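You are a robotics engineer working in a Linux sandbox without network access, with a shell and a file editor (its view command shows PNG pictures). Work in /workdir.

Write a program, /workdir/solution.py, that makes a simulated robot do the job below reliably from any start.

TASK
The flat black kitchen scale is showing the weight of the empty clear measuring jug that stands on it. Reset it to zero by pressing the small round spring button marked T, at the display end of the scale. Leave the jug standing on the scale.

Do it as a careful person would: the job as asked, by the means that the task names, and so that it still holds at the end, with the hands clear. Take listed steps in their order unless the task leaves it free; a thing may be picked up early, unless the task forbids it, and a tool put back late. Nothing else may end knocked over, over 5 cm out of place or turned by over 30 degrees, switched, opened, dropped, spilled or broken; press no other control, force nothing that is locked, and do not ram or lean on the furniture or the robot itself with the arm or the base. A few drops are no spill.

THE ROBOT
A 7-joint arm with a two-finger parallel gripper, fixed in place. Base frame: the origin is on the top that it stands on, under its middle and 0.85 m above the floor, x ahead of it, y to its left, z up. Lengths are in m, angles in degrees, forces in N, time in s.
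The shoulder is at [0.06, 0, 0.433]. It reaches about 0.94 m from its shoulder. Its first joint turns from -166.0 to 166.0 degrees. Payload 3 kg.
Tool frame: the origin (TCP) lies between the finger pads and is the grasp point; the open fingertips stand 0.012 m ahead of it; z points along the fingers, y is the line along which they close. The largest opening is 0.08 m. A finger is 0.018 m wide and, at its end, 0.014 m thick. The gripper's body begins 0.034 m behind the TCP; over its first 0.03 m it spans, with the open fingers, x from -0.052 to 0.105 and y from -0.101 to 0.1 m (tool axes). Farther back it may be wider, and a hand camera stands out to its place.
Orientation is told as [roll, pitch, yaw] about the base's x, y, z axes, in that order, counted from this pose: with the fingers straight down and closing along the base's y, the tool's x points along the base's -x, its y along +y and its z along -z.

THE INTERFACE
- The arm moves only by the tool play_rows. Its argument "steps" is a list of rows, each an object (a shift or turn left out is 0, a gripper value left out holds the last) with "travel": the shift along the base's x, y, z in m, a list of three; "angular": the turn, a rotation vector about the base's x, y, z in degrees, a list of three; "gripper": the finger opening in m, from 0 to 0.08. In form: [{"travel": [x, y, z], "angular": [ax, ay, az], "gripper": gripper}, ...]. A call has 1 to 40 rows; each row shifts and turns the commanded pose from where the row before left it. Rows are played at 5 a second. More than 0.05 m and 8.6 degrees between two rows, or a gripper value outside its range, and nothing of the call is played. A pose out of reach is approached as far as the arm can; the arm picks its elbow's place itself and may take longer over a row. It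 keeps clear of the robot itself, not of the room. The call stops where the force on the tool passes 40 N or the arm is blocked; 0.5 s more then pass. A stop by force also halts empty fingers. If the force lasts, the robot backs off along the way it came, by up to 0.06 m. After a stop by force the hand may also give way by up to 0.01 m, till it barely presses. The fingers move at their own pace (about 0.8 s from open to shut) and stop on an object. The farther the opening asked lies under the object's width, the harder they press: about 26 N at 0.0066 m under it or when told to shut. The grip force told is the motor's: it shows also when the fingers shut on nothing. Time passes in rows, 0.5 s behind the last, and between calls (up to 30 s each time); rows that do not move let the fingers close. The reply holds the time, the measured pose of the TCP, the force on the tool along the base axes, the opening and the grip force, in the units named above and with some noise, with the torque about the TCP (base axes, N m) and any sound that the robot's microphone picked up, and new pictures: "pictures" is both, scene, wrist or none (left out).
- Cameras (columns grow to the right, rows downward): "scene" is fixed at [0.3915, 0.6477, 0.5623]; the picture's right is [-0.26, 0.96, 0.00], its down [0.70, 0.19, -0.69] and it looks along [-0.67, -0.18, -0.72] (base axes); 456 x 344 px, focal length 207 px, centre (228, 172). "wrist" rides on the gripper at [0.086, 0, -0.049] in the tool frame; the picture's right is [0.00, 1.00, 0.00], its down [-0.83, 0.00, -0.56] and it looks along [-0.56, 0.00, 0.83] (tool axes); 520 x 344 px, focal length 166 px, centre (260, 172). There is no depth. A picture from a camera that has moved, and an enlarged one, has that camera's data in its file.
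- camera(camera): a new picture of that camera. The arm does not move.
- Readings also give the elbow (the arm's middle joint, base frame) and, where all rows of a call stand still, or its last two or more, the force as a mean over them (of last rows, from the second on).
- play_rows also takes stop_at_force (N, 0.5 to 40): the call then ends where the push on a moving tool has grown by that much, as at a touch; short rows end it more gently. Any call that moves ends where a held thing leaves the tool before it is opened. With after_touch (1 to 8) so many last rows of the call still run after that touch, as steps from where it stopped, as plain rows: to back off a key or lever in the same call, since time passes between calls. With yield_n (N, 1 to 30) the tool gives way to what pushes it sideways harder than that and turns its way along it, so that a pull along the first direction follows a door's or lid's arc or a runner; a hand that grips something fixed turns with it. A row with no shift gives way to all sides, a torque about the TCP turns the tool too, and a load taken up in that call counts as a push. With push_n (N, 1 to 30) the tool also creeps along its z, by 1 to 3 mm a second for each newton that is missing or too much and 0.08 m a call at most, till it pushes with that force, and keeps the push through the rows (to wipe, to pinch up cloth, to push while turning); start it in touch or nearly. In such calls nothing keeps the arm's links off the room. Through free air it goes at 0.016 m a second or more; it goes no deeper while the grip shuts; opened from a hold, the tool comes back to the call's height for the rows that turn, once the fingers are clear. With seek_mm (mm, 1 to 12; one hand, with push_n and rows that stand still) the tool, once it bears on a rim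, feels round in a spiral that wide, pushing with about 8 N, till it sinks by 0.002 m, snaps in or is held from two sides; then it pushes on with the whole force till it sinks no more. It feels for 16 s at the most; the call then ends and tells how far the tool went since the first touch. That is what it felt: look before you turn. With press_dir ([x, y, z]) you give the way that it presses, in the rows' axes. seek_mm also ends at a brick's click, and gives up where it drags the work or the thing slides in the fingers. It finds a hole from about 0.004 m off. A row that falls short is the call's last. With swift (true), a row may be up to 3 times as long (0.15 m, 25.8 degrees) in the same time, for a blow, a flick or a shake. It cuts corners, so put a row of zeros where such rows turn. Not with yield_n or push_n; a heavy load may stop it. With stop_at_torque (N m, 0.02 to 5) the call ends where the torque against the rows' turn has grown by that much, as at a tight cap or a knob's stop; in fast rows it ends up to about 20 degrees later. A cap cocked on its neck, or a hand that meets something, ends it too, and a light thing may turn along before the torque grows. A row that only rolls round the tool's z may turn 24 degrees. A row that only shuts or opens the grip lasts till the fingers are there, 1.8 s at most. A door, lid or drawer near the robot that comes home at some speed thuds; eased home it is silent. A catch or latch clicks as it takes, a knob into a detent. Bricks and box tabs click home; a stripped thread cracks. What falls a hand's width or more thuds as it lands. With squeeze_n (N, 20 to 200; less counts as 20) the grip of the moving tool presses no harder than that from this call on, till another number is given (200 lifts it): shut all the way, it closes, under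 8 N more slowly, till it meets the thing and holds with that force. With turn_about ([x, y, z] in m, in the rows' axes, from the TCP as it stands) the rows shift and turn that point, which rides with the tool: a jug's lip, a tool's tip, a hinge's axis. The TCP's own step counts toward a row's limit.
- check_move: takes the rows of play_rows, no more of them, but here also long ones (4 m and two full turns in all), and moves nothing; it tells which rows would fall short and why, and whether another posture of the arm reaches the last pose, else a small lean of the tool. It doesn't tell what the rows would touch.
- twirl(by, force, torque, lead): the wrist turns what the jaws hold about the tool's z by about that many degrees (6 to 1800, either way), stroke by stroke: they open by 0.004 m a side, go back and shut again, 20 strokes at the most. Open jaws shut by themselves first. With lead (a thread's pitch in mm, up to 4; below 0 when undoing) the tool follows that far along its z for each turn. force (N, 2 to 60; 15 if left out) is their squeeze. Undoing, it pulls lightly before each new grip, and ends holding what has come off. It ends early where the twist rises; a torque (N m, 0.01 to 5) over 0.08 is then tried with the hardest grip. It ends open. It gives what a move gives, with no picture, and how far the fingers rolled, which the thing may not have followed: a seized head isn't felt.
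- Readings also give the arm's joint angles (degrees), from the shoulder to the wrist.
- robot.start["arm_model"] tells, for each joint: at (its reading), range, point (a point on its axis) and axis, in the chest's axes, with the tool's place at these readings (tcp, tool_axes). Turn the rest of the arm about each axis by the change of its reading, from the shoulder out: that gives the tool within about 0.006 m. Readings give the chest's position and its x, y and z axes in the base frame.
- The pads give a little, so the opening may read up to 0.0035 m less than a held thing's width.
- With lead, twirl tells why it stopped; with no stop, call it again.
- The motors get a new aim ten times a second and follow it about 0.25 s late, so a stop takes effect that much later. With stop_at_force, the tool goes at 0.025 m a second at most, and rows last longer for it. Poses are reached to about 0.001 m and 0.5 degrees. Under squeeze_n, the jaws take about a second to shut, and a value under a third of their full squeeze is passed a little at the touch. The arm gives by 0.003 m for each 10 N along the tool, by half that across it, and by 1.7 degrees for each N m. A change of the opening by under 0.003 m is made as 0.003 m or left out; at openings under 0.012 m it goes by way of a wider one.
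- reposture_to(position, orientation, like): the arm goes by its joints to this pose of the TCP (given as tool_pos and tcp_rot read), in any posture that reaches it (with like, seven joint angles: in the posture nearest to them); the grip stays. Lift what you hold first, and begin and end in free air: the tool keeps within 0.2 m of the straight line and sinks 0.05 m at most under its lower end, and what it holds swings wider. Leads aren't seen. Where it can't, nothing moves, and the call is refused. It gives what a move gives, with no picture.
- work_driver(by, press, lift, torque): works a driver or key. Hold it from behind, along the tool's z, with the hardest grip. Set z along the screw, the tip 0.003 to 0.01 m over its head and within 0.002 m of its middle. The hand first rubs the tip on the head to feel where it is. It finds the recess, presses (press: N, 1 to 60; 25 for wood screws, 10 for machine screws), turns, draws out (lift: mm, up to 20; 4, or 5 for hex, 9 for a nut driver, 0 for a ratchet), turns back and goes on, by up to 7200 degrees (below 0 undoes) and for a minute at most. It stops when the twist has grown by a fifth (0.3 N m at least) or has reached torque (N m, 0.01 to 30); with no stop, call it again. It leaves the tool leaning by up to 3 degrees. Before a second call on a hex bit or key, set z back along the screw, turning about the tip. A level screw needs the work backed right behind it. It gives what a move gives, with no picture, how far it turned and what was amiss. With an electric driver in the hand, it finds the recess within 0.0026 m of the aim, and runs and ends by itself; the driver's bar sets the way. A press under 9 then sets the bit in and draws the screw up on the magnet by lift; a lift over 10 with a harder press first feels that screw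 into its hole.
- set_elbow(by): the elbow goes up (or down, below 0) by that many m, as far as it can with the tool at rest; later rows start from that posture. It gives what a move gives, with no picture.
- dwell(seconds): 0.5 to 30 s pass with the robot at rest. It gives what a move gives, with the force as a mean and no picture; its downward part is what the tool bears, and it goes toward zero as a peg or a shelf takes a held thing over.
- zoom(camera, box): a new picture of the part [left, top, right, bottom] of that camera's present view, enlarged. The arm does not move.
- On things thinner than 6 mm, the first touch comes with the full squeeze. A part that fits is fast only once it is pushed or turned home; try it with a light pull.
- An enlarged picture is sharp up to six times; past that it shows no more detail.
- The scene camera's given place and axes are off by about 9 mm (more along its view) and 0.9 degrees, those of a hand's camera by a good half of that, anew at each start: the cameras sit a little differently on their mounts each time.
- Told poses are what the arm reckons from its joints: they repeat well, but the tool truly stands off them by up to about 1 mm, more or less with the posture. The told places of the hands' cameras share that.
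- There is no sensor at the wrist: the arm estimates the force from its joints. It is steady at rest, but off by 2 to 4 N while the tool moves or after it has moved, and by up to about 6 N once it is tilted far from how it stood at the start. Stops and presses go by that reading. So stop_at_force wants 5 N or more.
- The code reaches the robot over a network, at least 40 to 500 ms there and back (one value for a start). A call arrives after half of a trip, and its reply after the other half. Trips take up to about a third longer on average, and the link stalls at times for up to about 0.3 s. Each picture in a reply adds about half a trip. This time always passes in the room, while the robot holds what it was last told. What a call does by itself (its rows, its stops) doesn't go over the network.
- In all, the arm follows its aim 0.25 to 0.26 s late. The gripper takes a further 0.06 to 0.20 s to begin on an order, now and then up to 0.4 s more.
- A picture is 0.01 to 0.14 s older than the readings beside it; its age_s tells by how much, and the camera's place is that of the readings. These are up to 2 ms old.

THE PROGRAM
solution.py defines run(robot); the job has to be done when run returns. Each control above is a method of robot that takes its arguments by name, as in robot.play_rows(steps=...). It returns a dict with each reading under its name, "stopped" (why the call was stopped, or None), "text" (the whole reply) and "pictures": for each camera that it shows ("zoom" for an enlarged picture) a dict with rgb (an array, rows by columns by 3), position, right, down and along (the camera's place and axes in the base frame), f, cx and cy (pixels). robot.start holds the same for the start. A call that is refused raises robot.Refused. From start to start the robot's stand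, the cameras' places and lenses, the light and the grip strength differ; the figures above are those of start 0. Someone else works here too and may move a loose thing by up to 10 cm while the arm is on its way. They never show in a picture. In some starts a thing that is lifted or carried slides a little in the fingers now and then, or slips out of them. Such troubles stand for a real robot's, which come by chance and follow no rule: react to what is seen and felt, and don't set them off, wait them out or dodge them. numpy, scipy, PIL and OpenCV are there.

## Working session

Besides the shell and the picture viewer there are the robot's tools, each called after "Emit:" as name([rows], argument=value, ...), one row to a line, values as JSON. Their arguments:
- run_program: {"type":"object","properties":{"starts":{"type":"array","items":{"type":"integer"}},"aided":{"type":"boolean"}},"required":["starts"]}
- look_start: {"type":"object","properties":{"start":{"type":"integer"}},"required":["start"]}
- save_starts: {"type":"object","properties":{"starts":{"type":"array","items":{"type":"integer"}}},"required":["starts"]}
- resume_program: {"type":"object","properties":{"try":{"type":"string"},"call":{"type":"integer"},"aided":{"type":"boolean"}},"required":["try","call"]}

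Start 0 reads:
time: 0.0
tool_pos: [0.1308, 0.5082, 0.2693]
tcp_rot: [0.0, 0.0, 0.2]
wrist_force: [0.0, 0.0, 0.0]
wrist_torque: [0.0, 0.0, 0.0]
grip_width: 0.0799
finger_force: 0.1
joint angles: [81.1, 8.5, 1.0, 134.6, -0.2, 36.9, 82.1]
elbow: [0.0778, 0.127, 0.7332]
chest position: [0.0001, 0.0, 0.433]
chest axes: [[1.0, 0.0, 0.0], [0.0, 1.0, 0.0], [0.0, 0.0, 1.0]]
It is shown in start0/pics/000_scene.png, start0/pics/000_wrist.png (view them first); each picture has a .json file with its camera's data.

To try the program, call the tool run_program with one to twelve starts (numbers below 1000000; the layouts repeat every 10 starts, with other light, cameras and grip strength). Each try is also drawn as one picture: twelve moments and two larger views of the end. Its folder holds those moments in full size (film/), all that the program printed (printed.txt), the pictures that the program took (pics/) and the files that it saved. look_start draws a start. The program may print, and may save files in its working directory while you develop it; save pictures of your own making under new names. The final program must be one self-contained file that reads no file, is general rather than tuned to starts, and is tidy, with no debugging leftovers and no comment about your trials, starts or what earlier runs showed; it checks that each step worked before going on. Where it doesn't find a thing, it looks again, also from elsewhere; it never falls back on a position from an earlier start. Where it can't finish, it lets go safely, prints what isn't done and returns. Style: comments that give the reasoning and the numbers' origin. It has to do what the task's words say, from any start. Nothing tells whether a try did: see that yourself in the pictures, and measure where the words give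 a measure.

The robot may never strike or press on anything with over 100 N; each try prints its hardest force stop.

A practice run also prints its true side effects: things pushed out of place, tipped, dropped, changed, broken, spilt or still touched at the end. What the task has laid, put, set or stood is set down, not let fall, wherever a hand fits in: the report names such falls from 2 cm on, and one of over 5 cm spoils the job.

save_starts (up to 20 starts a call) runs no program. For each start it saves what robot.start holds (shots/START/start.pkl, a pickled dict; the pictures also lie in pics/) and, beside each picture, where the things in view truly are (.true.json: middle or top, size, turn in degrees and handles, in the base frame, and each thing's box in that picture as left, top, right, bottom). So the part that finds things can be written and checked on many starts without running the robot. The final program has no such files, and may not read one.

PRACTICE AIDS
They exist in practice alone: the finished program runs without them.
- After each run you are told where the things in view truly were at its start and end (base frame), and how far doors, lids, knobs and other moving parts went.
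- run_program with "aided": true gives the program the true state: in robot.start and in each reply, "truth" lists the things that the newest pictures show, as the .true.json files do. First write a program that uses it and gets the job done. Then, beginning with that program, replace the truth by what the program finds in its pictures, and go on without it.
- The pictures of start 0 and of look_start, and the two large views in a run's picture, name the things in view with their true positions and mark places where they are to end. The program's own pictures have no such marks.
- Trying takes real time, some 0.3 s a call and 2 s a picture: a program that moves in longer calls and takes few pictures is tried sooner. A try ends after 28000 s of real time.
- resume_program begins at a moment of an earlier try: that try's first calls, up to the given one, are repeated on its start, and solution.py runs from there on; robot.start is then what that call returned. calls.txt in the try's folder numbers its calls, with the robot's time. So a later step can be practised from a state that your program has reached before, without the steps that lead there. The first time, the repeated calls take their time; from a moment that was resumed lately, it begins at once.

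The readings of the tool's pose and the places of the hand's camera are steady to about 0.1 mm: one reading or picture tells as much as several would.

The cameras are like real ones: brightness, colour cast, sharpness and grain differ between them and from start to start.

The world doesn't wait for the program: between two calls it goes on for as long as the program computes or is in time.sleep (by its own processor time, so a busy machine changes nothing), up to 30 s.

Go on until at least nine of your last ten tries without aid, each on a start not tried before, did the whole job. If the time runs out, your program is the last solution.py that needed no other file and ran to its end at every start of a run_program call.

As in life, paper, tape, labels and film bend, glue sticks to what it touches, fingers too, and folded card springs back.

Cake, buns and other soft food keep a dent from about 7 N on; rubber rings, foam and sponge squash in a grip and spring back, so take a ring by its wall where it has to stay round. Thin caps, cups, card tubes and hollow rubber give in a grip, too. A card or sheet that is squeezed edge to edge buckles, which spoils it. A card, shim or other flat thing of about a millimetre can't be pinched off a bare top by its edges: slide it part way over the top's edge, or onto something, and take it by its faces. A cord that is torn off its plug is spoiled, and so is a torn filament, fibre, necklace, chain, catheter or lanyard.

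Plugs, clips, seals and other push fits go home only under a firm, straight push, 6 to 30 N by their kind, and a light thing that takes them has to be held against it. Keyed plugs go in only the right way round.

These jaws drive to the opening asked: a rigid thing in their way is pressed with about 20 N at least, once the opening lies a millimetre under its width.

```bash
cd /workdir; ls -laR . | head -50; cat start0/pics/*.json
```

```text
.:
total 16
drwxr-xr-x  4 agent agent 4096 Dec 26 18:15 .
drwxr-xr-x 22 root  root  4096 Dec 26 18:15 ..
drwxr-xr-x  2 agent agent 4096 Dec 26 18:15 pics
drwxr-xr-x  3 agent agent 4096 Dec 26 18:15 start0

./pics:
total 8
drwxr-xr-x 2 agent agent 4096 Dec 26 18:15 .
drwxr-xr-x 4 agent agent 4096 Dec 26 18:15 ..

./start0:
total 12
drwxr-xr-x 3 agent agent 4096 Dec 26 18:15 .
drwxr-xr-x 4 agent agent 4096 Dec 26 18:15 ..
drwxr-xr-x 2 agent agent 4096 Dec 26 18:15 pics

./start0/pics:
total 468
drwxr-xr-x 2 agent agent   4096 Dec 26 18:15 .
drwxr-xr-x 3 agent agent   4096 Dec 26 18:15 ..
-rw-r--r-- 1 agent agent    197 Jan  1  1970 000_scene.json
-rw-r--r-- 1 agent agent 229988 Jan  1  1970 000_scene.png
-rw-r--r-- 1 agent agent    195 Jan  1  1970 000_wrist.json
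-rw-r--r-- 1 agent agent 227385 Jan  1  1970 000_wrist.png
{"position": [0.3915, 0.6477, 0.5623], "right": [-0.2629, 0.9648, 0.0], "down": [0.6989, 0.1904, -0.6894], "along": [-0.6651, -0.1812, -0.7244], "f": 207.4, "cx": 228.0, "cy": 172.0, "age_s": 0.04}{"position": [0.0454, 0.5077, 0.3181], "right": [-0.0032, 1.0, 0.0008], "down": [0.8275, 0.0021, 0.5615], "along": [0.5615, 0.0025, -0.8275], "f": 165.7, "cx": 260.0, "cy": 172.0, "age_s": 0.033}
```

View /workdir/start0/pics/000_scene.png

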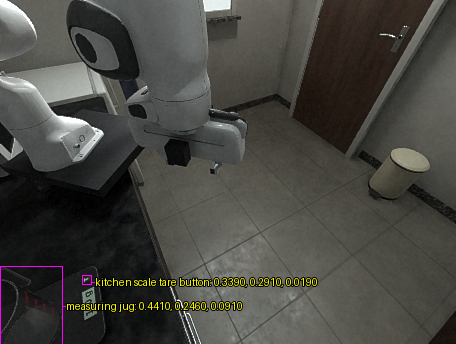

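View /workdir/start0/pics/000_wrist.png

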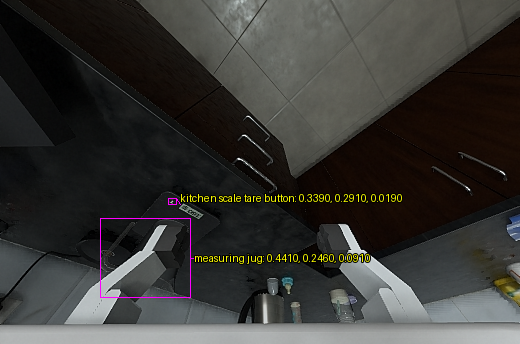

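Emit:
save_starts(starts=[0,1,2,3,4,5,6,7,8,9,10,11,12,13,14,15,16,17,18,19])

```text
shots/0: start.pkl, pics/000_scene.true.json, pics/000_wrist.true.json
shots/1: start.pkl, pics/000_scene.true.json, pics/000_wrist.true.json
shots/2: start.pkl, pics/000_scene.true.json, pics/000_wrist.true.json
shots/3: start.pkl, pics/000_scene.true.json, pics/000_wrist.true.json
shots/4: start.pkl, pics/000_scene.true.json, pics/000_wrist.true.json
shots/5: start.pkl, pics/000_scene.true.json, pics/000_wrist.true.json
shots/6: start.pkl, pics/000_scene.true.json, pics/000_wrist.true.json
shots/7: start.pkl, pics/000_scene.true.json, pics/000_wrist.true.json
shots/8: start.pkl, pics/000_scene.true.json, pics/000_wrist.true.json
shots/9: start.pkl, pics/000_scene.true.json, pics/000_wrist.true.json
shots/10: start.pkl, pics/000_scene.true.json, pics/000_wrist.true.json
shots/11: start.pkl, pics/000_scene.true.json, pics/000_wrist.true.json
shots/12: start.pkl, pics/000_scene.true.json, pics/000_wrist.true.json
shots/13: start.pkl, pics/000_scene.true.json, pics/000_wrist.true.json
shots/14: start.pkl, pics/000_scene.true.json, pics/000_wrist.true.json
shots/15: start.pkl, pics/000_scene.true.json, pics/000_wrist.true.json
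shots/16: start.pkl, pics/000_scene.true.json, pics/000_wrist.true.json
shots/17: start.pkl, pics/000_scene.true.json, pics/000_wrist.true.json
shots/18: start.pkl, pics/000_scene.true.json, pics/000_wrist.true.json
shots/19: start.pkl, pics/000_scene.true.json, pics/000_wrist.true.json
```

```bash
cd /workdir; ls -R shots | head -40; cat shots/0/pics/*.true.json; python3 -c "
import pickle
d=pickle.load(open('shots/0/start.pkl','rb'))
for k,v in d.items():
    if k!='pictures': print(k,v)
print({k:list(v) for k,v in d['pictures'].items()})
"; nproc; python3 -c "import cv2,scipy,numpy,PIL;print(cv2.__version__,scipy.__version__,numpy.__version__,PIL.__version__)"; pip list 2>/dev/null
```

```text
shots:
0
1
10
11
12
13
14
15
16
17
18
19
2
3
4
5
6
7
8
9

shots/0:
pics
start.pkl

shots/0/pics:
000_scene.json
000_scene.png
000_scene.true.json
000_wrist.json
000_wrist.png
000_wrist.true.json

shots/1:
pics
start.pkl

shots/1/pics:
000_scene.json
{"time_s": 0.0, "things": [{"name": "kitchen scale tare button", "centre": [0.339, 0.291, 0.019], "handles": [[0.339, 0.291, 0.021]], "moves": "slides", "axis": [0.0, 0.0, -1.0], "now": -0.0, "shut_open": [0.0, 0.002], "box": [82, 275, 91, 284]}, {"name": "measuring jug", "centre": [0.441, 0.246, 0.091], "size": [0.173, 0.12, 0.145], "yaw": -135.0, "tilt": 0, "foot_top_z": [0.018, 0.163], "handles": [[0.384, 0.189, 0.098]], "box": [0, 266, 62, 344]}]}{"time_s": 0.0, "things": [{"name": "kitchen scale tare button", "centre": [0.339, 0.291, 0.019], "handles": [[0.339, 0.291, 0.021]], "moves": "slides", "axis": [0.0, 0.0, -1.0], "now": -0.0, "shut_open": [0.0, 0.002], "box": [168, 198, 176, 204]}, {"name": "measuring jug", "centre": [0.441, 0.246, 0.091], "size": [0.173, 0.12, 0.145], "yaw": -135.0, "tilt": 0, "foot_top_z": [0.018, 0.163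], "handles": [[0.384, 0.189, 0.098]], "box": [100, 218, 190, 297]}]}stopped None
text time: 0.0
tool_pos: [0.1308, 0.5082, 0.2693]
tcp_rot: [0.0, 0.0, 0.2]
wrist_force: [0.0, 0.0, 0.0]
wrist_torque: [0.0, 0.0, 0.0]
grip_width: 0.0799
finger_force: 0.1
joint angles: [81.1, 8.5, 1.0, 134.6, -0.2, 36.9, 82.1]
elbow: [0.0778, 0.127, 0.7332]
chest position: [0.0001, 0.0, 0.433]
chest axes: [[1.0, 0.0, 0.0], [0.0, 1.0, 0.0], [0.0, 0.0, 1.0]]
time 0.0
tool_pos [0.1308, 0.5082, 0.2693]
tcp_rot [0.0, 0.0, 0.2]
wrist_force [0.0, 0.0, 0.0]
wrist_torque [0.0, 0.0, 0.0]
grip_width 0.0799
finger_force 0.1
joint angles [81.1, 8.5, 1.0, 134.6, -0.2, 36.9, 82.1]
elbow [0.0778, 0.127, 0.7332]
chest position [0.0001, 0.0, 0.433]
chest axes [[1.0, 0.0, 0.0], [0.0, 1.0, 0.0], [0.0, 0.0, 1.0]]
arm_model {'at': [81.1, 8.46, 0.97, 134.57, -0.24, 36.94, 82.05], 'range': [[-164.0, 164.0], [-99.0, 99.0], [-164.0, 164.0], [6.0, 174.0], [-164.0, 164.0], [-33.0, 179.0], [-209.0, 119.0]], 'point': [[0.06, 0.0, 0.0], [0.06, 0.0, 0.0], [0.0672, 0.0459, 0.3126], [0.0784, 0.1268, 0.3005], [0.1188, 0.4209, 0.0433], [0.1188, 0.4209, 0.0433], [0.1307, 0.5081, -0.0637]], 'axis': [[0.0, 0.0, 1.0], [-0.988, 0.1547, 0.0], [0.0228, 0.1454, 0.9891], [-0.9904, 0.1382, 0.0025], [0.0811, 0.5959, -0.7989], [-0.9909, 0.1348, -0.0001], [0.0001, 0.0005, -1.0]], 'slides': [False, False, False, False, False, False, False], 'tcp': [0.1307, 0.5082, -0.1637], 'tool_axes': [[-1.0, -0.0035, -0.0001], [-0.0035, 1.0, 0.0005], [0.0001, 0.0005, -1.0]]}
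{'scene': ['position', 'right', 'down', 'along', 'f', 'cx', 'cy', 'age_s', 'rgb'], 'wrist': ['position', 'right', 'down', 'along', 'f', 'cx', 'cy', 'age_s', 'rgb']}
2
4.12.0 1.16.1 2.3.5 12.3.0
```

```bash
cd /workdir; cat > /tmp/m.py <<'E'
import pickle, json, numpy as np
from PIL import Image, ImageDraw
for s in range(20):
    d=pickle.load(open(f'shots/{s}/start.pkl','rb'))
    th={}
    for c in ('scene','wrist'):
        for t in json.load(open(f'shots/{s}/pics/000_{c}.true.json'))['things']:
            th.setdefault(t['name'],t)
    print(s,d['tool_pos'],d['tcp_rot'],d['joint angles'],[ (c,p['rgb'].shape,p['f'],p['position']) for c,p in d['pictures'].items()])
    for n,t in th.items(): print('    ',n,{k:v for k,v in t.items() if k not in('name','box','moves','axis','now')})
for k in range(4):
    im=Image.new('RGB',(1100,5*370))
    for i in range(5):
        s=k*5+i
        d=pickle.load(open(f'shots/{s}/start.pkl','rb'))
        im.paste(Image.fromarray(d['pictures']['scene']['rgb']),(0,i*370))
        im.paste(Image.fromarray(d['pictures']['wrist']['rgb']),(540,i*370))
    im.save(f'/tmp/m{k}.png')
E
python3 /tmp/m.py
```

```text
0 [0.1308, 0.5082, 0.2693] [0.0, 0.0, 0.2] [81.1, 8.5, 1.0, 134.6, -0.2, 36.9, 82.1] [('scene', (344, 456, 3), 207.4, array([0.3915, 0.6477, 0.5623])), ('wrist', (344, 520, 3), 165.7, array([0.0454, 0.5077, 0.3181]))]
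     kitchen scale tare button {'centre': [0.339, 0.291, 0.019], 'handles': [[0.339, 0.291, 0.021]], 'shut_open': [0.0, 0.002]}
     measuring jug {'centre': [0.441, 0.246, 0.091], 'size': [0.173, 0.12, 0.145], 'yaw': -135.0, 'tilt': 0, 'foot_top_z': [0.018, 0.163], 'handles': [[0.384, 0.189, 0.098]]}
1 [0.2794, 0.4264, 0.2462] [0.0, 0.0, 0.0] [62.0, 6.9, 0.7, 141.5, -0.2, 31.7, 62.9] [('scene', (344, 456, 3), 215.4, array([0.0572, 0.6433, 0.5634])), ('wrist', (344, 520, 3), 165.7, array([0.1933, 0.4271, 0.2953]))]
     kitchen scale tare button {'centre': [0.268, 0.22, 0.019], 'handles': [[0.268, 0.22, 0.021]], 'shut_open': [0.0, 0.002]}
     measuring jug {'centre': [0.37, 0.175, 0.091], 'size': [0.173, 0.12, 0.145], 'yaw': -135.0, 'tilt': 0, 'foot_top_z': [0.018, 0.163], 'handles': [[0.313, 0.118, 0.098]]}
     kitchen scale {'centre': [0.368, 0.198, 0.009], 'size': [0.17, 0.22, 0.018], 'yaw': -135.0, 'tilt': 0, 'foot_top_z': [0.0, 0.018]}
     top drawer {'centre': [0.422, 0.282, -0.144], 'handles': [[0.264, 0.439, -0.093]], 'shut_open': [0.0, 0.38]}
2 [0.5014, 0.2487, 0.3017] [0.0, 0.0, 0.0] [28.8, 3.8, 0.6, 134.9, -0.1, 41.3, 29.4] [('scene', (344, 456, 3), 201.3, array([0.0571, 0.6424, 0.5641])), ('wrist', (344, 520, 3), 165.7, array([0.4164, 0.248 , 0.3506]))]
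     measuring jug {'centre': [0.405, 0.21, 0.091], 'size': [0.173, 0.12, 0.145], 'yaw': -135.0, 'tilt': 0, 'foot_top_z': [0.018, 0.163], 'handles': [[0.349, 0.154, 0.098]]}
     kitchen scale {'centre': [0.403, 0.233, 0.009], 'size': [0.17, 0.22, 0.018], 'yaw': -135.0, 'tilt': 0, 'foot_top_z': [0.0, 0.018]}
     kettle base {'centre': [0.544, -0.035, 0.012], 'size': [0.174, 0.176, 0.023], 'yaw': -135.0, 'tilt': 0, 'foot_top_z': [0.0, 0.023]}
     kettle switch {'centre': [0.898, 0.418, 0.202], 'handles': [[0.894, 0.411, 0.203]], 'pivot': [0.903, 0.429, 0.204], 'shut_open': [0.0, 14.0]}
3 [0.4623, 0.1466, 0.3079] [0.0, 0.0, 0.0] [17.6, -9.1, 2.5, 149.4, 0.6, 39.7, 19.6] [('scene', (344, 456, 3), 183.9, array([0.0543, 0.6403, 0.7244])), ('wrist', (344, 520, 3), 165.7, array([0.3752, 0.1473, 0.3569]))]
     kitchen scale tare button {'centre': [0.339, 0.291, 0.019], 'handles': [[0.339, 0.291, 0.021]], 'shut_open': [0.0, 0.002]}
     measuring jug {'centre': [0.441, 0.246, 0.091], 'size': [0.173, 0.12, 0.145], 'yaw': -135.0, 'tilt': 0, 'foot_top_z': [0.018, 0.163], 'handles': [[0.384, 0.189, 0.098]]}
     kitchen scale {'centre': [0.438, 0.269, 0.009], 'size': [0.17, 0.22, 0.018], 'yaw': -135.0, 'tilt': 0, 'foot_top_z': [0.0, 0.018]}
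     kettle base {'centre': [0.58, 0.0, 0.012], 'size': [0.174, 0.176, 0.023], 'yaw': -135.0, 'tilt': 0, 'foot_top_z': [0.0, 0.023]}
     kettle base plug {'centre': [0.607, -0.225, 0.17], 'size': [0.036, 0.04, 0.043], 'yaw': -135.0, 'tilt': 90, 'foot_top_z': [0.15, 0.19]}
     kettle base cord {'centre': [0.603, -0.18, 0.038], 'corners': [[0.601, -0.216, 0.133], [0.615, -0.078, 0.008], [0.615, -0.078, 0.008], [0.587, -0.22, 0.033]], 'top_z': 0.14}
4 [0.4584, 0.1614, 0.245] [0.0, -0.1, 0.0] [22.1, 0.3, 0.0, 150.9, -0.1, 28.7, 22.1] [('scene', (344, 456, 3), 211.3, array([0.2282, 0.6447, 0.5633])), ('wrist', (344, 520, 3), 165.7, array([0.3712, 0.1621, 0.2931]))]
     kitchen scale tare button {'centre': [0.268, 0.22, 0.019], 'handles': [[0.268, 0.22, 0.021]], 'shut_open': [0.0, 0.002]}
     measuring jug {'centre': [0.37, 0.175, 0.091], 'size': [0.173, 0.12, 0.145], 'yaw': -135.0, 'tilt': 0, 'foot_top_z': [0.018, 0.163], 'handles': [[0.313, 0.118, 0.098]]}
     kitchen scale {'centre': [0.368, 0.198, 0.009], 'size': [0.17, 0.22, 0.018], 'yaw': -135.0, 'tilt': 0, 'foot_top_z': [0.0, 0.018]}
     kettle base {'centre': [0.509, -0.071, 0.012], 'size': [0.174, 0.176, 0.023], 'yaw': -135.0, 'tilt': 0, 'foot_top_z': [0.0, 0.023]}
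     top drawer {'centre': [0.422, 0.282, -0.144], 'handles': [[0.264, 0.439, -0.093]], 'shut_open': [0.0, 0.38]}
5 [0.3283, 0.343, 0.2068] [0.0, 0.0, 0.0] [52.4, 7.3, -0.4, 149.9, 0.1, 22.8, 51.9] [('scene', (344, 456, 3), 173.0, array([0.0562, 0.6485, 0.5604])), ('wrist', (344, 520, 3), 165.7, array([0.2429, 0.3424, 0.2559]))]
     kitchen scale tare button {'centre': [0.303, 0.255, 0.019], 'handles': [[0.303, 0.255, 0.021]], 'shut_open': [0.0, 0.002]}
     measuring jug {'centre': [0.405, 0.21, 0.091], 'size': [0.173, 0.12, 0.145], 'yaw': -135.0, 'tilt': 0, 'foot_top_z': [0.018, 0.163], 'handles': [[0.349, 0.153, 0.098]]}
     kitchen scale {'centre': [0.403, 0.233, 0.009], 'size': [0.17, 0.22, 0.018], 'yaw': -135.0, 'tilt': 0, 'foot_top_z': [0.0, 0.018]}
     top drawer {'centre': [0.457, 0.317, -0.144], 'handles': [[0.299, 0.475, -0.093]], 'shut_open': [0.0, 0.38]}
6 [0.4845, -0.018, 0.3083] [0.0, 0.0, -0.2] [2.4, -9.7, -4.9, 150.0, -1.3, 39.7, -1.3] [('scene', (344, 456, 3), 179.7, array([0.0524, 0.491 , 0.5627])), ('wrist', (344, 520, 3), 165.7, array([ 0.4008, -0.0184,  0.3545]))]
     kitchen scale tare button {'centre': [0.339, 0.291, 0.019], 'handles': [[0.339, 0.291, 0.021]], 'shut_open': [0.0, 0.002]}
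     kettle base plug {'centre': [0.607, -0.225, 0.17], 'size': [0.036, 0.04, 0.043], 'yaw': -135.0, 'tilt': 90, 'foot_top_z': [0.15, 0.19]}
     kettle base {'centre': [0.58, 0.0, 0.012], 'size': [0.174, 0.176, 0.023], 'yaw': -135.0, 'tilt': 0, 'foot_top_z': [0.0, 0.023]}
     kettle base cord {'centre': [0.603, -0.18, 0.038], 'corners': [[0.601, -0.216, 0.133], [0.615, -0.078, 0.008], [0.615, -0.078, 0.008], [0.587, -0.22, 0.033]], 'top_z': 0.14}
     microwave plug {'centre': [0.494, -0.338, 0.17], 'size': [0.036, 0.04, 0.043], 'yaw': -135.0, 'tilt': 90, 'foot_top_z': [0.15, 0.19]}
     measuring jug {'centre': [0.441, 0.246, 0.091], 'size': [0.173, 0.12, 0.145], 'yaw': -135.0, 'tilt': 0, 'foot_top_z': [0.018, 0.163], 'handles': [[0.384, 0.189, 0.098]]}
     flask cup {'centre': [0.364, -0.343, 0.232], 'size': [0.074, 0.072, 0.066], 'yaw': -135.0, 'tilt': 0, 'foot_top_z': [0.199, 0.265]}
     kitchen timer dial {'centre': [0.438, -0.269, 0.048], 'pivot': [0.438, -0.269, 0.039], 'shut_open': [0.0, 355.0]}
     kitchen timer {'centre': [0.438, -0.269, 0.017], 'size': [0.062, 0.062, 0.034], 'yaw': -135.0, 'tilt': 0, 'foot_top_z': [0.0, 0.035]}
     flask {'centre': [0.364, -0.343, 0.127], 'size': [0.076, 0.076, 0.253], 'yaw': -135.0, 'tilt': 0, 'foot_top_z': [0.0, 0.253]}
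     kitchen scale {'centre': [0.438, 0.269, 0.009], 'size': [0.17, 0.22, 0.018], 'yaw': -135.0, 'tilt': 0, 'foot_top_z': [0.0, 0.018]}
7 [0.2622, 0.3479, 0.2842] [0.0, 0.0, 0.0] [58.1, -9.9, 1.8, 154.9, 0.6, 35.0, 59.4] [('scene', (344, 456, 3), 232.9, array([0.0595, 0.5003, 0.5631])), ('wrist', (344, 520, 3), 165.7, array([0.1761, 0.3468, 0.3329]))]
     kitchen scale tare button {'centre': [0.268, 0.22, 0.019], 'handles': [[0.268, 0.22, 0.021]], 'shut_open': [0.0, 0.002]}
     measuring jug {'centre': [0.37, 0.175, 0.091], 'size': [0.173, 0.12, 0.145], 'yaw': -135.0, 'tilt': 0, 'foot_top_z': [0.018, 0.163], 'handles': [[0.313, 0.118, 0.098]]}
     kitchen scale {'centre': [0.368, 0.198, 0.009], 'size': [0.17, 0.22, 0.018], 'yaw': -135.0, 'tilt': 0, 'foot_top_z': [0.0, 0.018]}
8 [0.3726, 0.2854, 0.2964] [0.1, -0.1, -0.1] [40.9, -8.4, 1.5, 150.9, 0.4, 37.4, 42.2] [('scene', (344, 456, 3), 184.2, array([0.0584, 0.4998, 0.5619])), ('wrist', (344, 520, 3), 165.7, array([0.286 , 0.2854, 0.3451]))]
     kitchen scale tare button {'centre': [0.303, 0.255, 0.019], 'handles': [[0.303, 0.255, 0.021]], 'shut_open': [0.0, 0.002]}
     measuring jug {'centre': [0.405, 0.21, 0.091], 'size': [0.173, 0.12, 0.145], 'yaw': -135.0, 'tilt': 0, 'foot_top_z': [0.018, 0.163], 'handles': [[0.349, 0.154, 0.098]]}
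     kitchen scale {'centre': [0.403, 0.233, 0.009], 'size': [0.17, 0.22, 0.018], 'yaw': -135.0, 'tilt': 0, 'foot_top_z': [0.0, 0.018]}
     top drawer {'centre': [0.457, 0.317, -0.144], 'handles': [[0.299, 0.475, -0.093]], 'shut_open': [0.0, 0.38]}
9 [0.4283, 0.2822, 0.2552] [0.0, 0.0, 0.1] [36.7, 3.5, 0.7, 144.3, -0.1, 32.2, 37.5] [('scene', (344, 456, 3), 203.4, array([0.2259, 0.4968, 0.5607])), ('wrist', (344, 520, 3), 165.7, array([0.3419, 0.2819, 0.3044]))]
     kitchen scale tare button {'centre': [0.339, 0.291, 0.019], 'handles': [[0.339, 0.291, 0.021]], 'shut_open': [0.0, 0.002]}
     measuring jug {'centre': [0.441, 0.246, 0.091], 'size': [0.173, 0.12, 0.145], 'yaw': -135.0, 'tilt': 0, 'foot_top_z': [0.018, 0.163], 'handles': [[0.384, 0.189, 0.098]]}
     kitchen scale {'centre': [0.438, 0.269, 0.009], 'size': [0.17, 0.22, 0.018], 'yaw': -135.0, 'tilt': 0, 'foot_top_z': [0.0, 0.018]}
     kettle base {'centre': [0.58, 0.0, 0.012], 'size': [0.174, 0.176, 0.023], 'yaw': -135.0, 'tilt': 0, 'foot_top_z': [0.0, 0.023]}
     top drawer {'centre': [0.493, 0.352, -0.144], 'handles': [[0.335, 0.51, -0.093]], 'shut_open': [0.0, 0.38]}
10 [0.5031, 0.2453, 0.246] [0.0, 0.0, 0.0] [28.1, 10.5, 0.9, 136.2, -0.3, 33.3, 29.2] [('scene', (344, 456, 3), 202.5, array([0.0508, 0.6417, 0.7219])), ('wrist', (344, 520, 3), 165.7, array([0.4176, 0.245 , 0.2949]))]
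     measuring jug {'centre': [0.441, 0.246, 0.091], 'size': [0.173, 0.12, 0.145], 'yaw': -135.0, 'tilt': 0, 'foot_top_z': [0.018, 0.163], 'handles': [[0.384, 0.189, 0.098]]}
     kitchen scale {'centre': [0.438, 0.269, 0.009], 'size': [0.17, 0.22, 0.018], 'yaw': -135.0, 'tilt': 0, 'foot_top_z': [0.0, 0.018]}
     kettle base {'centre': [0.58, 0.0, 0.012], 'size': [0.174, 0.176, 0.023], 'yaw': -135.0, 'tilt': 0, 'foot_top_z': [0.0, 0.023]}
     top drawer {'centre': [0.493, 0.352, -0.144], 'handles': [[0.335, 0.51, -0.093]], 'shut_open': [0.0, 0.38]}
11 [0.3288, 0.3027, 0.2277] [-0.1, -0.1, 0.4] [47.6, -0.1, 0.8, 155.5, -0.3, 24.6, 48.2] [('scene', (344, 456, 3), 231.2, array([ 0.0546, -0.4892,  0.5666])), ('wrist', (344, 520, 3), 165.7, array([0.2431, 0.303 , 0.2763]))]
     kitchen scale tare button {'centre': [0.268, 0.22, 0.019], 'handles': [[0.268, 0.22, 0.021]], 'shut_open': [0.0, 0.002]}
     measuring jug {'centre': [0.37, 0.175, 0.091], 'size': [0.173, 0.12, 0.145], 'yaw': -135.0, 'tilt': 0, 'foot_top_z': [0.018, 0.163], 'handles': [[0.313, 0.118, 0.098]]}
     kitchen scale {'centre': [0.368, 0.198, 0.009], 'size': [0.17, 0.22, 0.018], 'yaw': -135.0, 'tilt': 0, 'foot_top_z': [0.0, 0.018]}
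12 [0.5539, 0.0791, 0.2119] [0.0, 0.0, 0.0] [8.4, 14.4, 0.6, 137.4, -0.3, 28.2, 9.3] [('scene', (344, 456, 3), 192.6, array([0.2183, 0.6404, 0.5633])), ('wrist', (344, 520, 3), 165.7, array([0.4684, 0.0802, 0.2607]))]
     kettle base {'centre': [0.544, -0.035, 0.012], 'size': [0.174, 0.176, 0.023], 'yaw': -135.0, 'tilt': 0, 'foot_top_z': [0.0, 0.023]}
     measuring jug {'centre': [0.405, 0.21, 0.091], 'size': [0.173, 0.12, 0.145], 'yaw': -135.0, 'tilt': 0, 'foot_top_z': [0.018, 0.163], 'handles': [[0.349, 0.154, 0.098]]}
     kitchen scale {'centre': [0.403, 0.233, 0.009], 'size': [0.17, 0.22, 0.018], 'yaw': -135.0, 'tilt': 0, 'foot_top_z': [0.0, 0.018]}
     kettle base plug {'centre': [0.571, -0.26, 0.17], 'size': [0.036, 0.04, 0.043], 'yaw': -135.0, 'tilt': 90, 'foot_top_z': [0.15, 0.19]}
     kettle base cord {'centre': [0.567, -0.215, 0.038], 'corners': [[0.566, -0.251, 0.133], [0.58, -0.113, 0.008], [0.58, -0.113, 0.008], [0.552, -0.255, 0.033]], 'top_z': 0.14}
     top drawer {'centre': [0.457, 0.317, -0.144], 'handles': [[0.299, 0.475, -0.093]], 'shut_open': [0.0, 0.38]}
     kitchen timer dial {'centre': [0.403, -0.304, 0.048], 'pivot': [0.403, -0.304, 0.039], 'shut_open': [0.0, 355.0]}
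13 [0.0309, 0.4959, 0.2442] [0.0, 0.0, 0.0] [115.6, 10.2, -21.6, 138.1, 7.0, 32.6, 88.4] [('scene', (344, 456, 3), 195.7, array([0.2224, 0.6419, 0.562 ])), ('wrist', (344, 520, 3), 165.7, array([-0.056 ,  0.4961,  0.2932]))]
14 [0.3503, 0.3889, 0.2937] [0.0, 0.0, 0.0] [52.4, 1.5, 0.8, 139.4, 0.0, 39.1, 53.3] [('scene', (344, 456, 3), 224.5, array([0.0545, 0.4967, 0.7201])), ('wrist', (344, 520, 3), 165.7, array([0.264 , 0.3896, 0.3426]))]
     kitchen scale tare button {'centre': [0.268, 0.22, 0.019], 'handles': [[0.268, 0.22, 0.021]], 'shut_open': [0.0, 0.002]}
     measuring jug {'centre': [0.37, 0.175, 0.091], 'size': [0.173, 0.12, 0.145], 'yaw': -135.0, 'tilt': 0, 'foot_top_z': [0.018, 0.163], 'handles': [[0.313, 0.118, 0.098]]}
     kitchen scale {'centre': [0.368, 0.198, 0.009], 'size': [0.17, 0.22, 0.018], 'yaw': -135.0, 'tilt': 0, 'foot_top_z': [0.0, 0.018]}
15 [0.3049, 0.3769, 0.2454] [0.0, 0.0, 0.0] [55.7, 3.0, 1.3, 147.1, -0.1, 29.9, 57.1] [('scene', (344, 456, 3), 210.3, array([0.0542, 0.6441, 0.5611])), ('wrist', (344, 520, 3), 165.7, array([0.2181, 0.3771, 0.2943]))]
     kitchen scale tare button {'centre': [0.303, 0.255, 0.019], 'handles': [[0.303, 0.255, 0.021]], 'shut_open': [0.0, 0.002]}
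     measuring jug {'centre': [0.405, 0.21, 0.091], 'size': [0.173, 0.12, 0.145], 'yaw': -135.0, 'tilt': 0, 'foot_top_z': [0.018, 0.163], 'handles': [[0.349, 0.153, 0.098]]}
     kitchen scale {'centre': [0.403, 0.233, 0.009], 'size': [0.17, 0.22, 0.018], 'yaw': -135.0, 'tilt': 0, 'foot_top_z': [0.0, 0.018]}
     top drawer {'centre': [0.457, 0.317, -0.144], 'handles': [[0.299, 0.475, -0.093]], 'shut_open': [0.0, 0.38]}
16 [0.4444, 0.1884, 0.2078] [0.0, 0.0, 0.0] [23.3, 6.3, 2.6, 151.2, -0.7, 22.5, 26.6] [('scene', (344, 456, 3), 212.1, array([0.2176, 0.6432, 0.721 ])), ('wrist', (344, 520, 3), 165.7, array([0.3593, 0.1884, 0.2567]))]
     kitchen scale tare button {'centre': [0.339, 0.291, 0.019], 'handles': [[0.339, 0.291, 0.021]], 'shut_open': [0.0, 0.002]}
     measuring jug {'centre': [0.441, 0.246, 0.091], 'size': [0.173, 0.12, 0.145], 'yaw': -135.0, 'tilt': 0, 'foot_top_z': [0.018, 0.163], 'handles': [[0.384, 0.189, 0.098]]}
     kitchen scale {'centre': [0.438, 0.269, 0.009], 'size': [0.17, 0.22, 0.018], 'yaw': -135.0, 'tilt': 0, 'foot_top_z': [0.0, 0.018]}
     kettle base {'centre': [0.58, 0.0, 0.012], 'size': [0.174, 0.176, 0.023], 'yaw': -135.0, 'tilt': 0, 'foot_top_z': [0.0, 0.023]}
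     top drawer {'centre': [0.493, 0.352, -0.144], 'handles': [[0.335, 0.51, -0.093]], 'shut_open': [0.0, 0.38]}
     kettle base cord {'centre': [0.603, -0.18, 0.038], 'corners': [[0.601, -0.216, 0.133], [0.615, -0.078, 0.008], [0.615, -0.078, 0.008], [0.587, -0.22, 0.033]], 'top_z': 0.14}
17 [0.4652, 0.1367, 0.3007] [0.1, 0.1, -0.1] [16.2, -8.2, 2.5, 149.8, 0.7, 38.4, 18.2] [('scene', (344, 456, 3), 197.5, array([0.2255, 0.4982, 0.7201])), ('wrist', (344, 520, 3), 165.7, array([0.38  , 0.1372, 0.3498]))]
     measuring jug {'centre': [0.37, 0.175, 0.091], 'size': [0.173, 0.12, 0.145], 'yaw': -135.0, 'tilt': 0, 'foot_top_z': [0.018, 0.163], 'handles': [[0.313, 0.118, 0.098]]}
     kitchen scale {'centre': [0.368, 0.198, 0.009], 'size': [0.17, 0.22, 0.018], 'yaw': -135.0, 'tilt': 0, 'foot_top_z': [0.0, 0.018]}
     kettle base {'centre': [0.509, -0.071, 0.012], 'size': [0.174, 0.176, 0.023], 'yaw': -135.0, 'tilt': 0, 'foot_top_z': [0.0, 0.023]}
18 [0.3328, 0.2889, 0.3069] [0.0, -0.1, 0.1] [44.1, -14.2, 2.7, 155.1, 0.9, 39.0, 45.9] [('scene', (344, 456, 3), 201.8, array([0.2243, 0.4938, 0.5612])), ('wrist', (344, 520, 3), 165.7, array([0.2469, 0.2895, 0.3556]))]
     kitchen scale tare button {'centre': [0.303, 0.255, 0.019], 'handles': [[0.303, 0.255, 0.021]], 'shut_open': [0.0, 0.002]}
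     measuring jug {'centre': [0.405, 0.21, 0.091], 'size': [0.173, 0.12, 0.145], 'yaw': -135.0, 'tilt': 0, 'foot_top_z': [0.018, 0.163], 'handles': [[0.349, 0.154, 0.098]]}
     kitchen scale {'centre': [0.403, 0.233, 0.009], 'size': [0.17, 0.22, 0.018], 'yaw': -135.0, 'tilt': 0, 'foot_top_z': [0.0, 0.018]}
19 [0.4006, 0.1748, 0.2129] [0.0, 0.1, 0.0] [26.6, -0.2, 0.6, 159.3, 0.1, 21.0, 27.2] [('scene', (344, 456, 3), 202.4, array([ 0.0499, -0.4879,  0.5675])), ('wrist', (344, 520, 3), 165.7, array([0.3151, 0.1741, 0.2619]))]
     kitchen scale tare button {'centre': [0.339, 0.291, 0.019], 'handles': [[0.339, 0.291, 0.021]], 'shut_open': [0.0, 0.002]}
     measuring jug {'centre': [0.441, 0.246, 0.091], 'size': [0.173, 0.12, 0.145], 'yaw': -135.0, 'tilt': 0, 'foot_top_z': [0.018, 0.163], 'handles': [[0.384, 0.189, 0.098]]}
     kitchen scale {'centre': [0.438, 0.269, 0.009], 'size': [0.17, 0.22, 0.018], 'yaw': -135.0, 'tilt': 0, 'foot_top_z': [0.0, 0.018]}
     kettle base {'centre': [0.58, 0.0, 0.012], 'size': [0.174, 0.176, 0.023], 'yaw': -135.0, 'tilt': 0, 'foot_top_z': [0.0, 0.023]}
     kettle base plug {'centre': [0.607, -0.225, 0.17], 'size': [0.036, 0.04, 0.043], 'yaw': -135.0, 'tilt': 90, 'foot_top_z': [0.15, 0.19]}
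     kettle base cord {'centre': [0.603, -0.18, 0.038], 'corners': [[0.601, -0.216, 0.133], [0.615, -0.078, 0.008], [0.615, -0.078, 0.008], [0.587, -0.22, 0.033]], 'top_z': 0.14}
```

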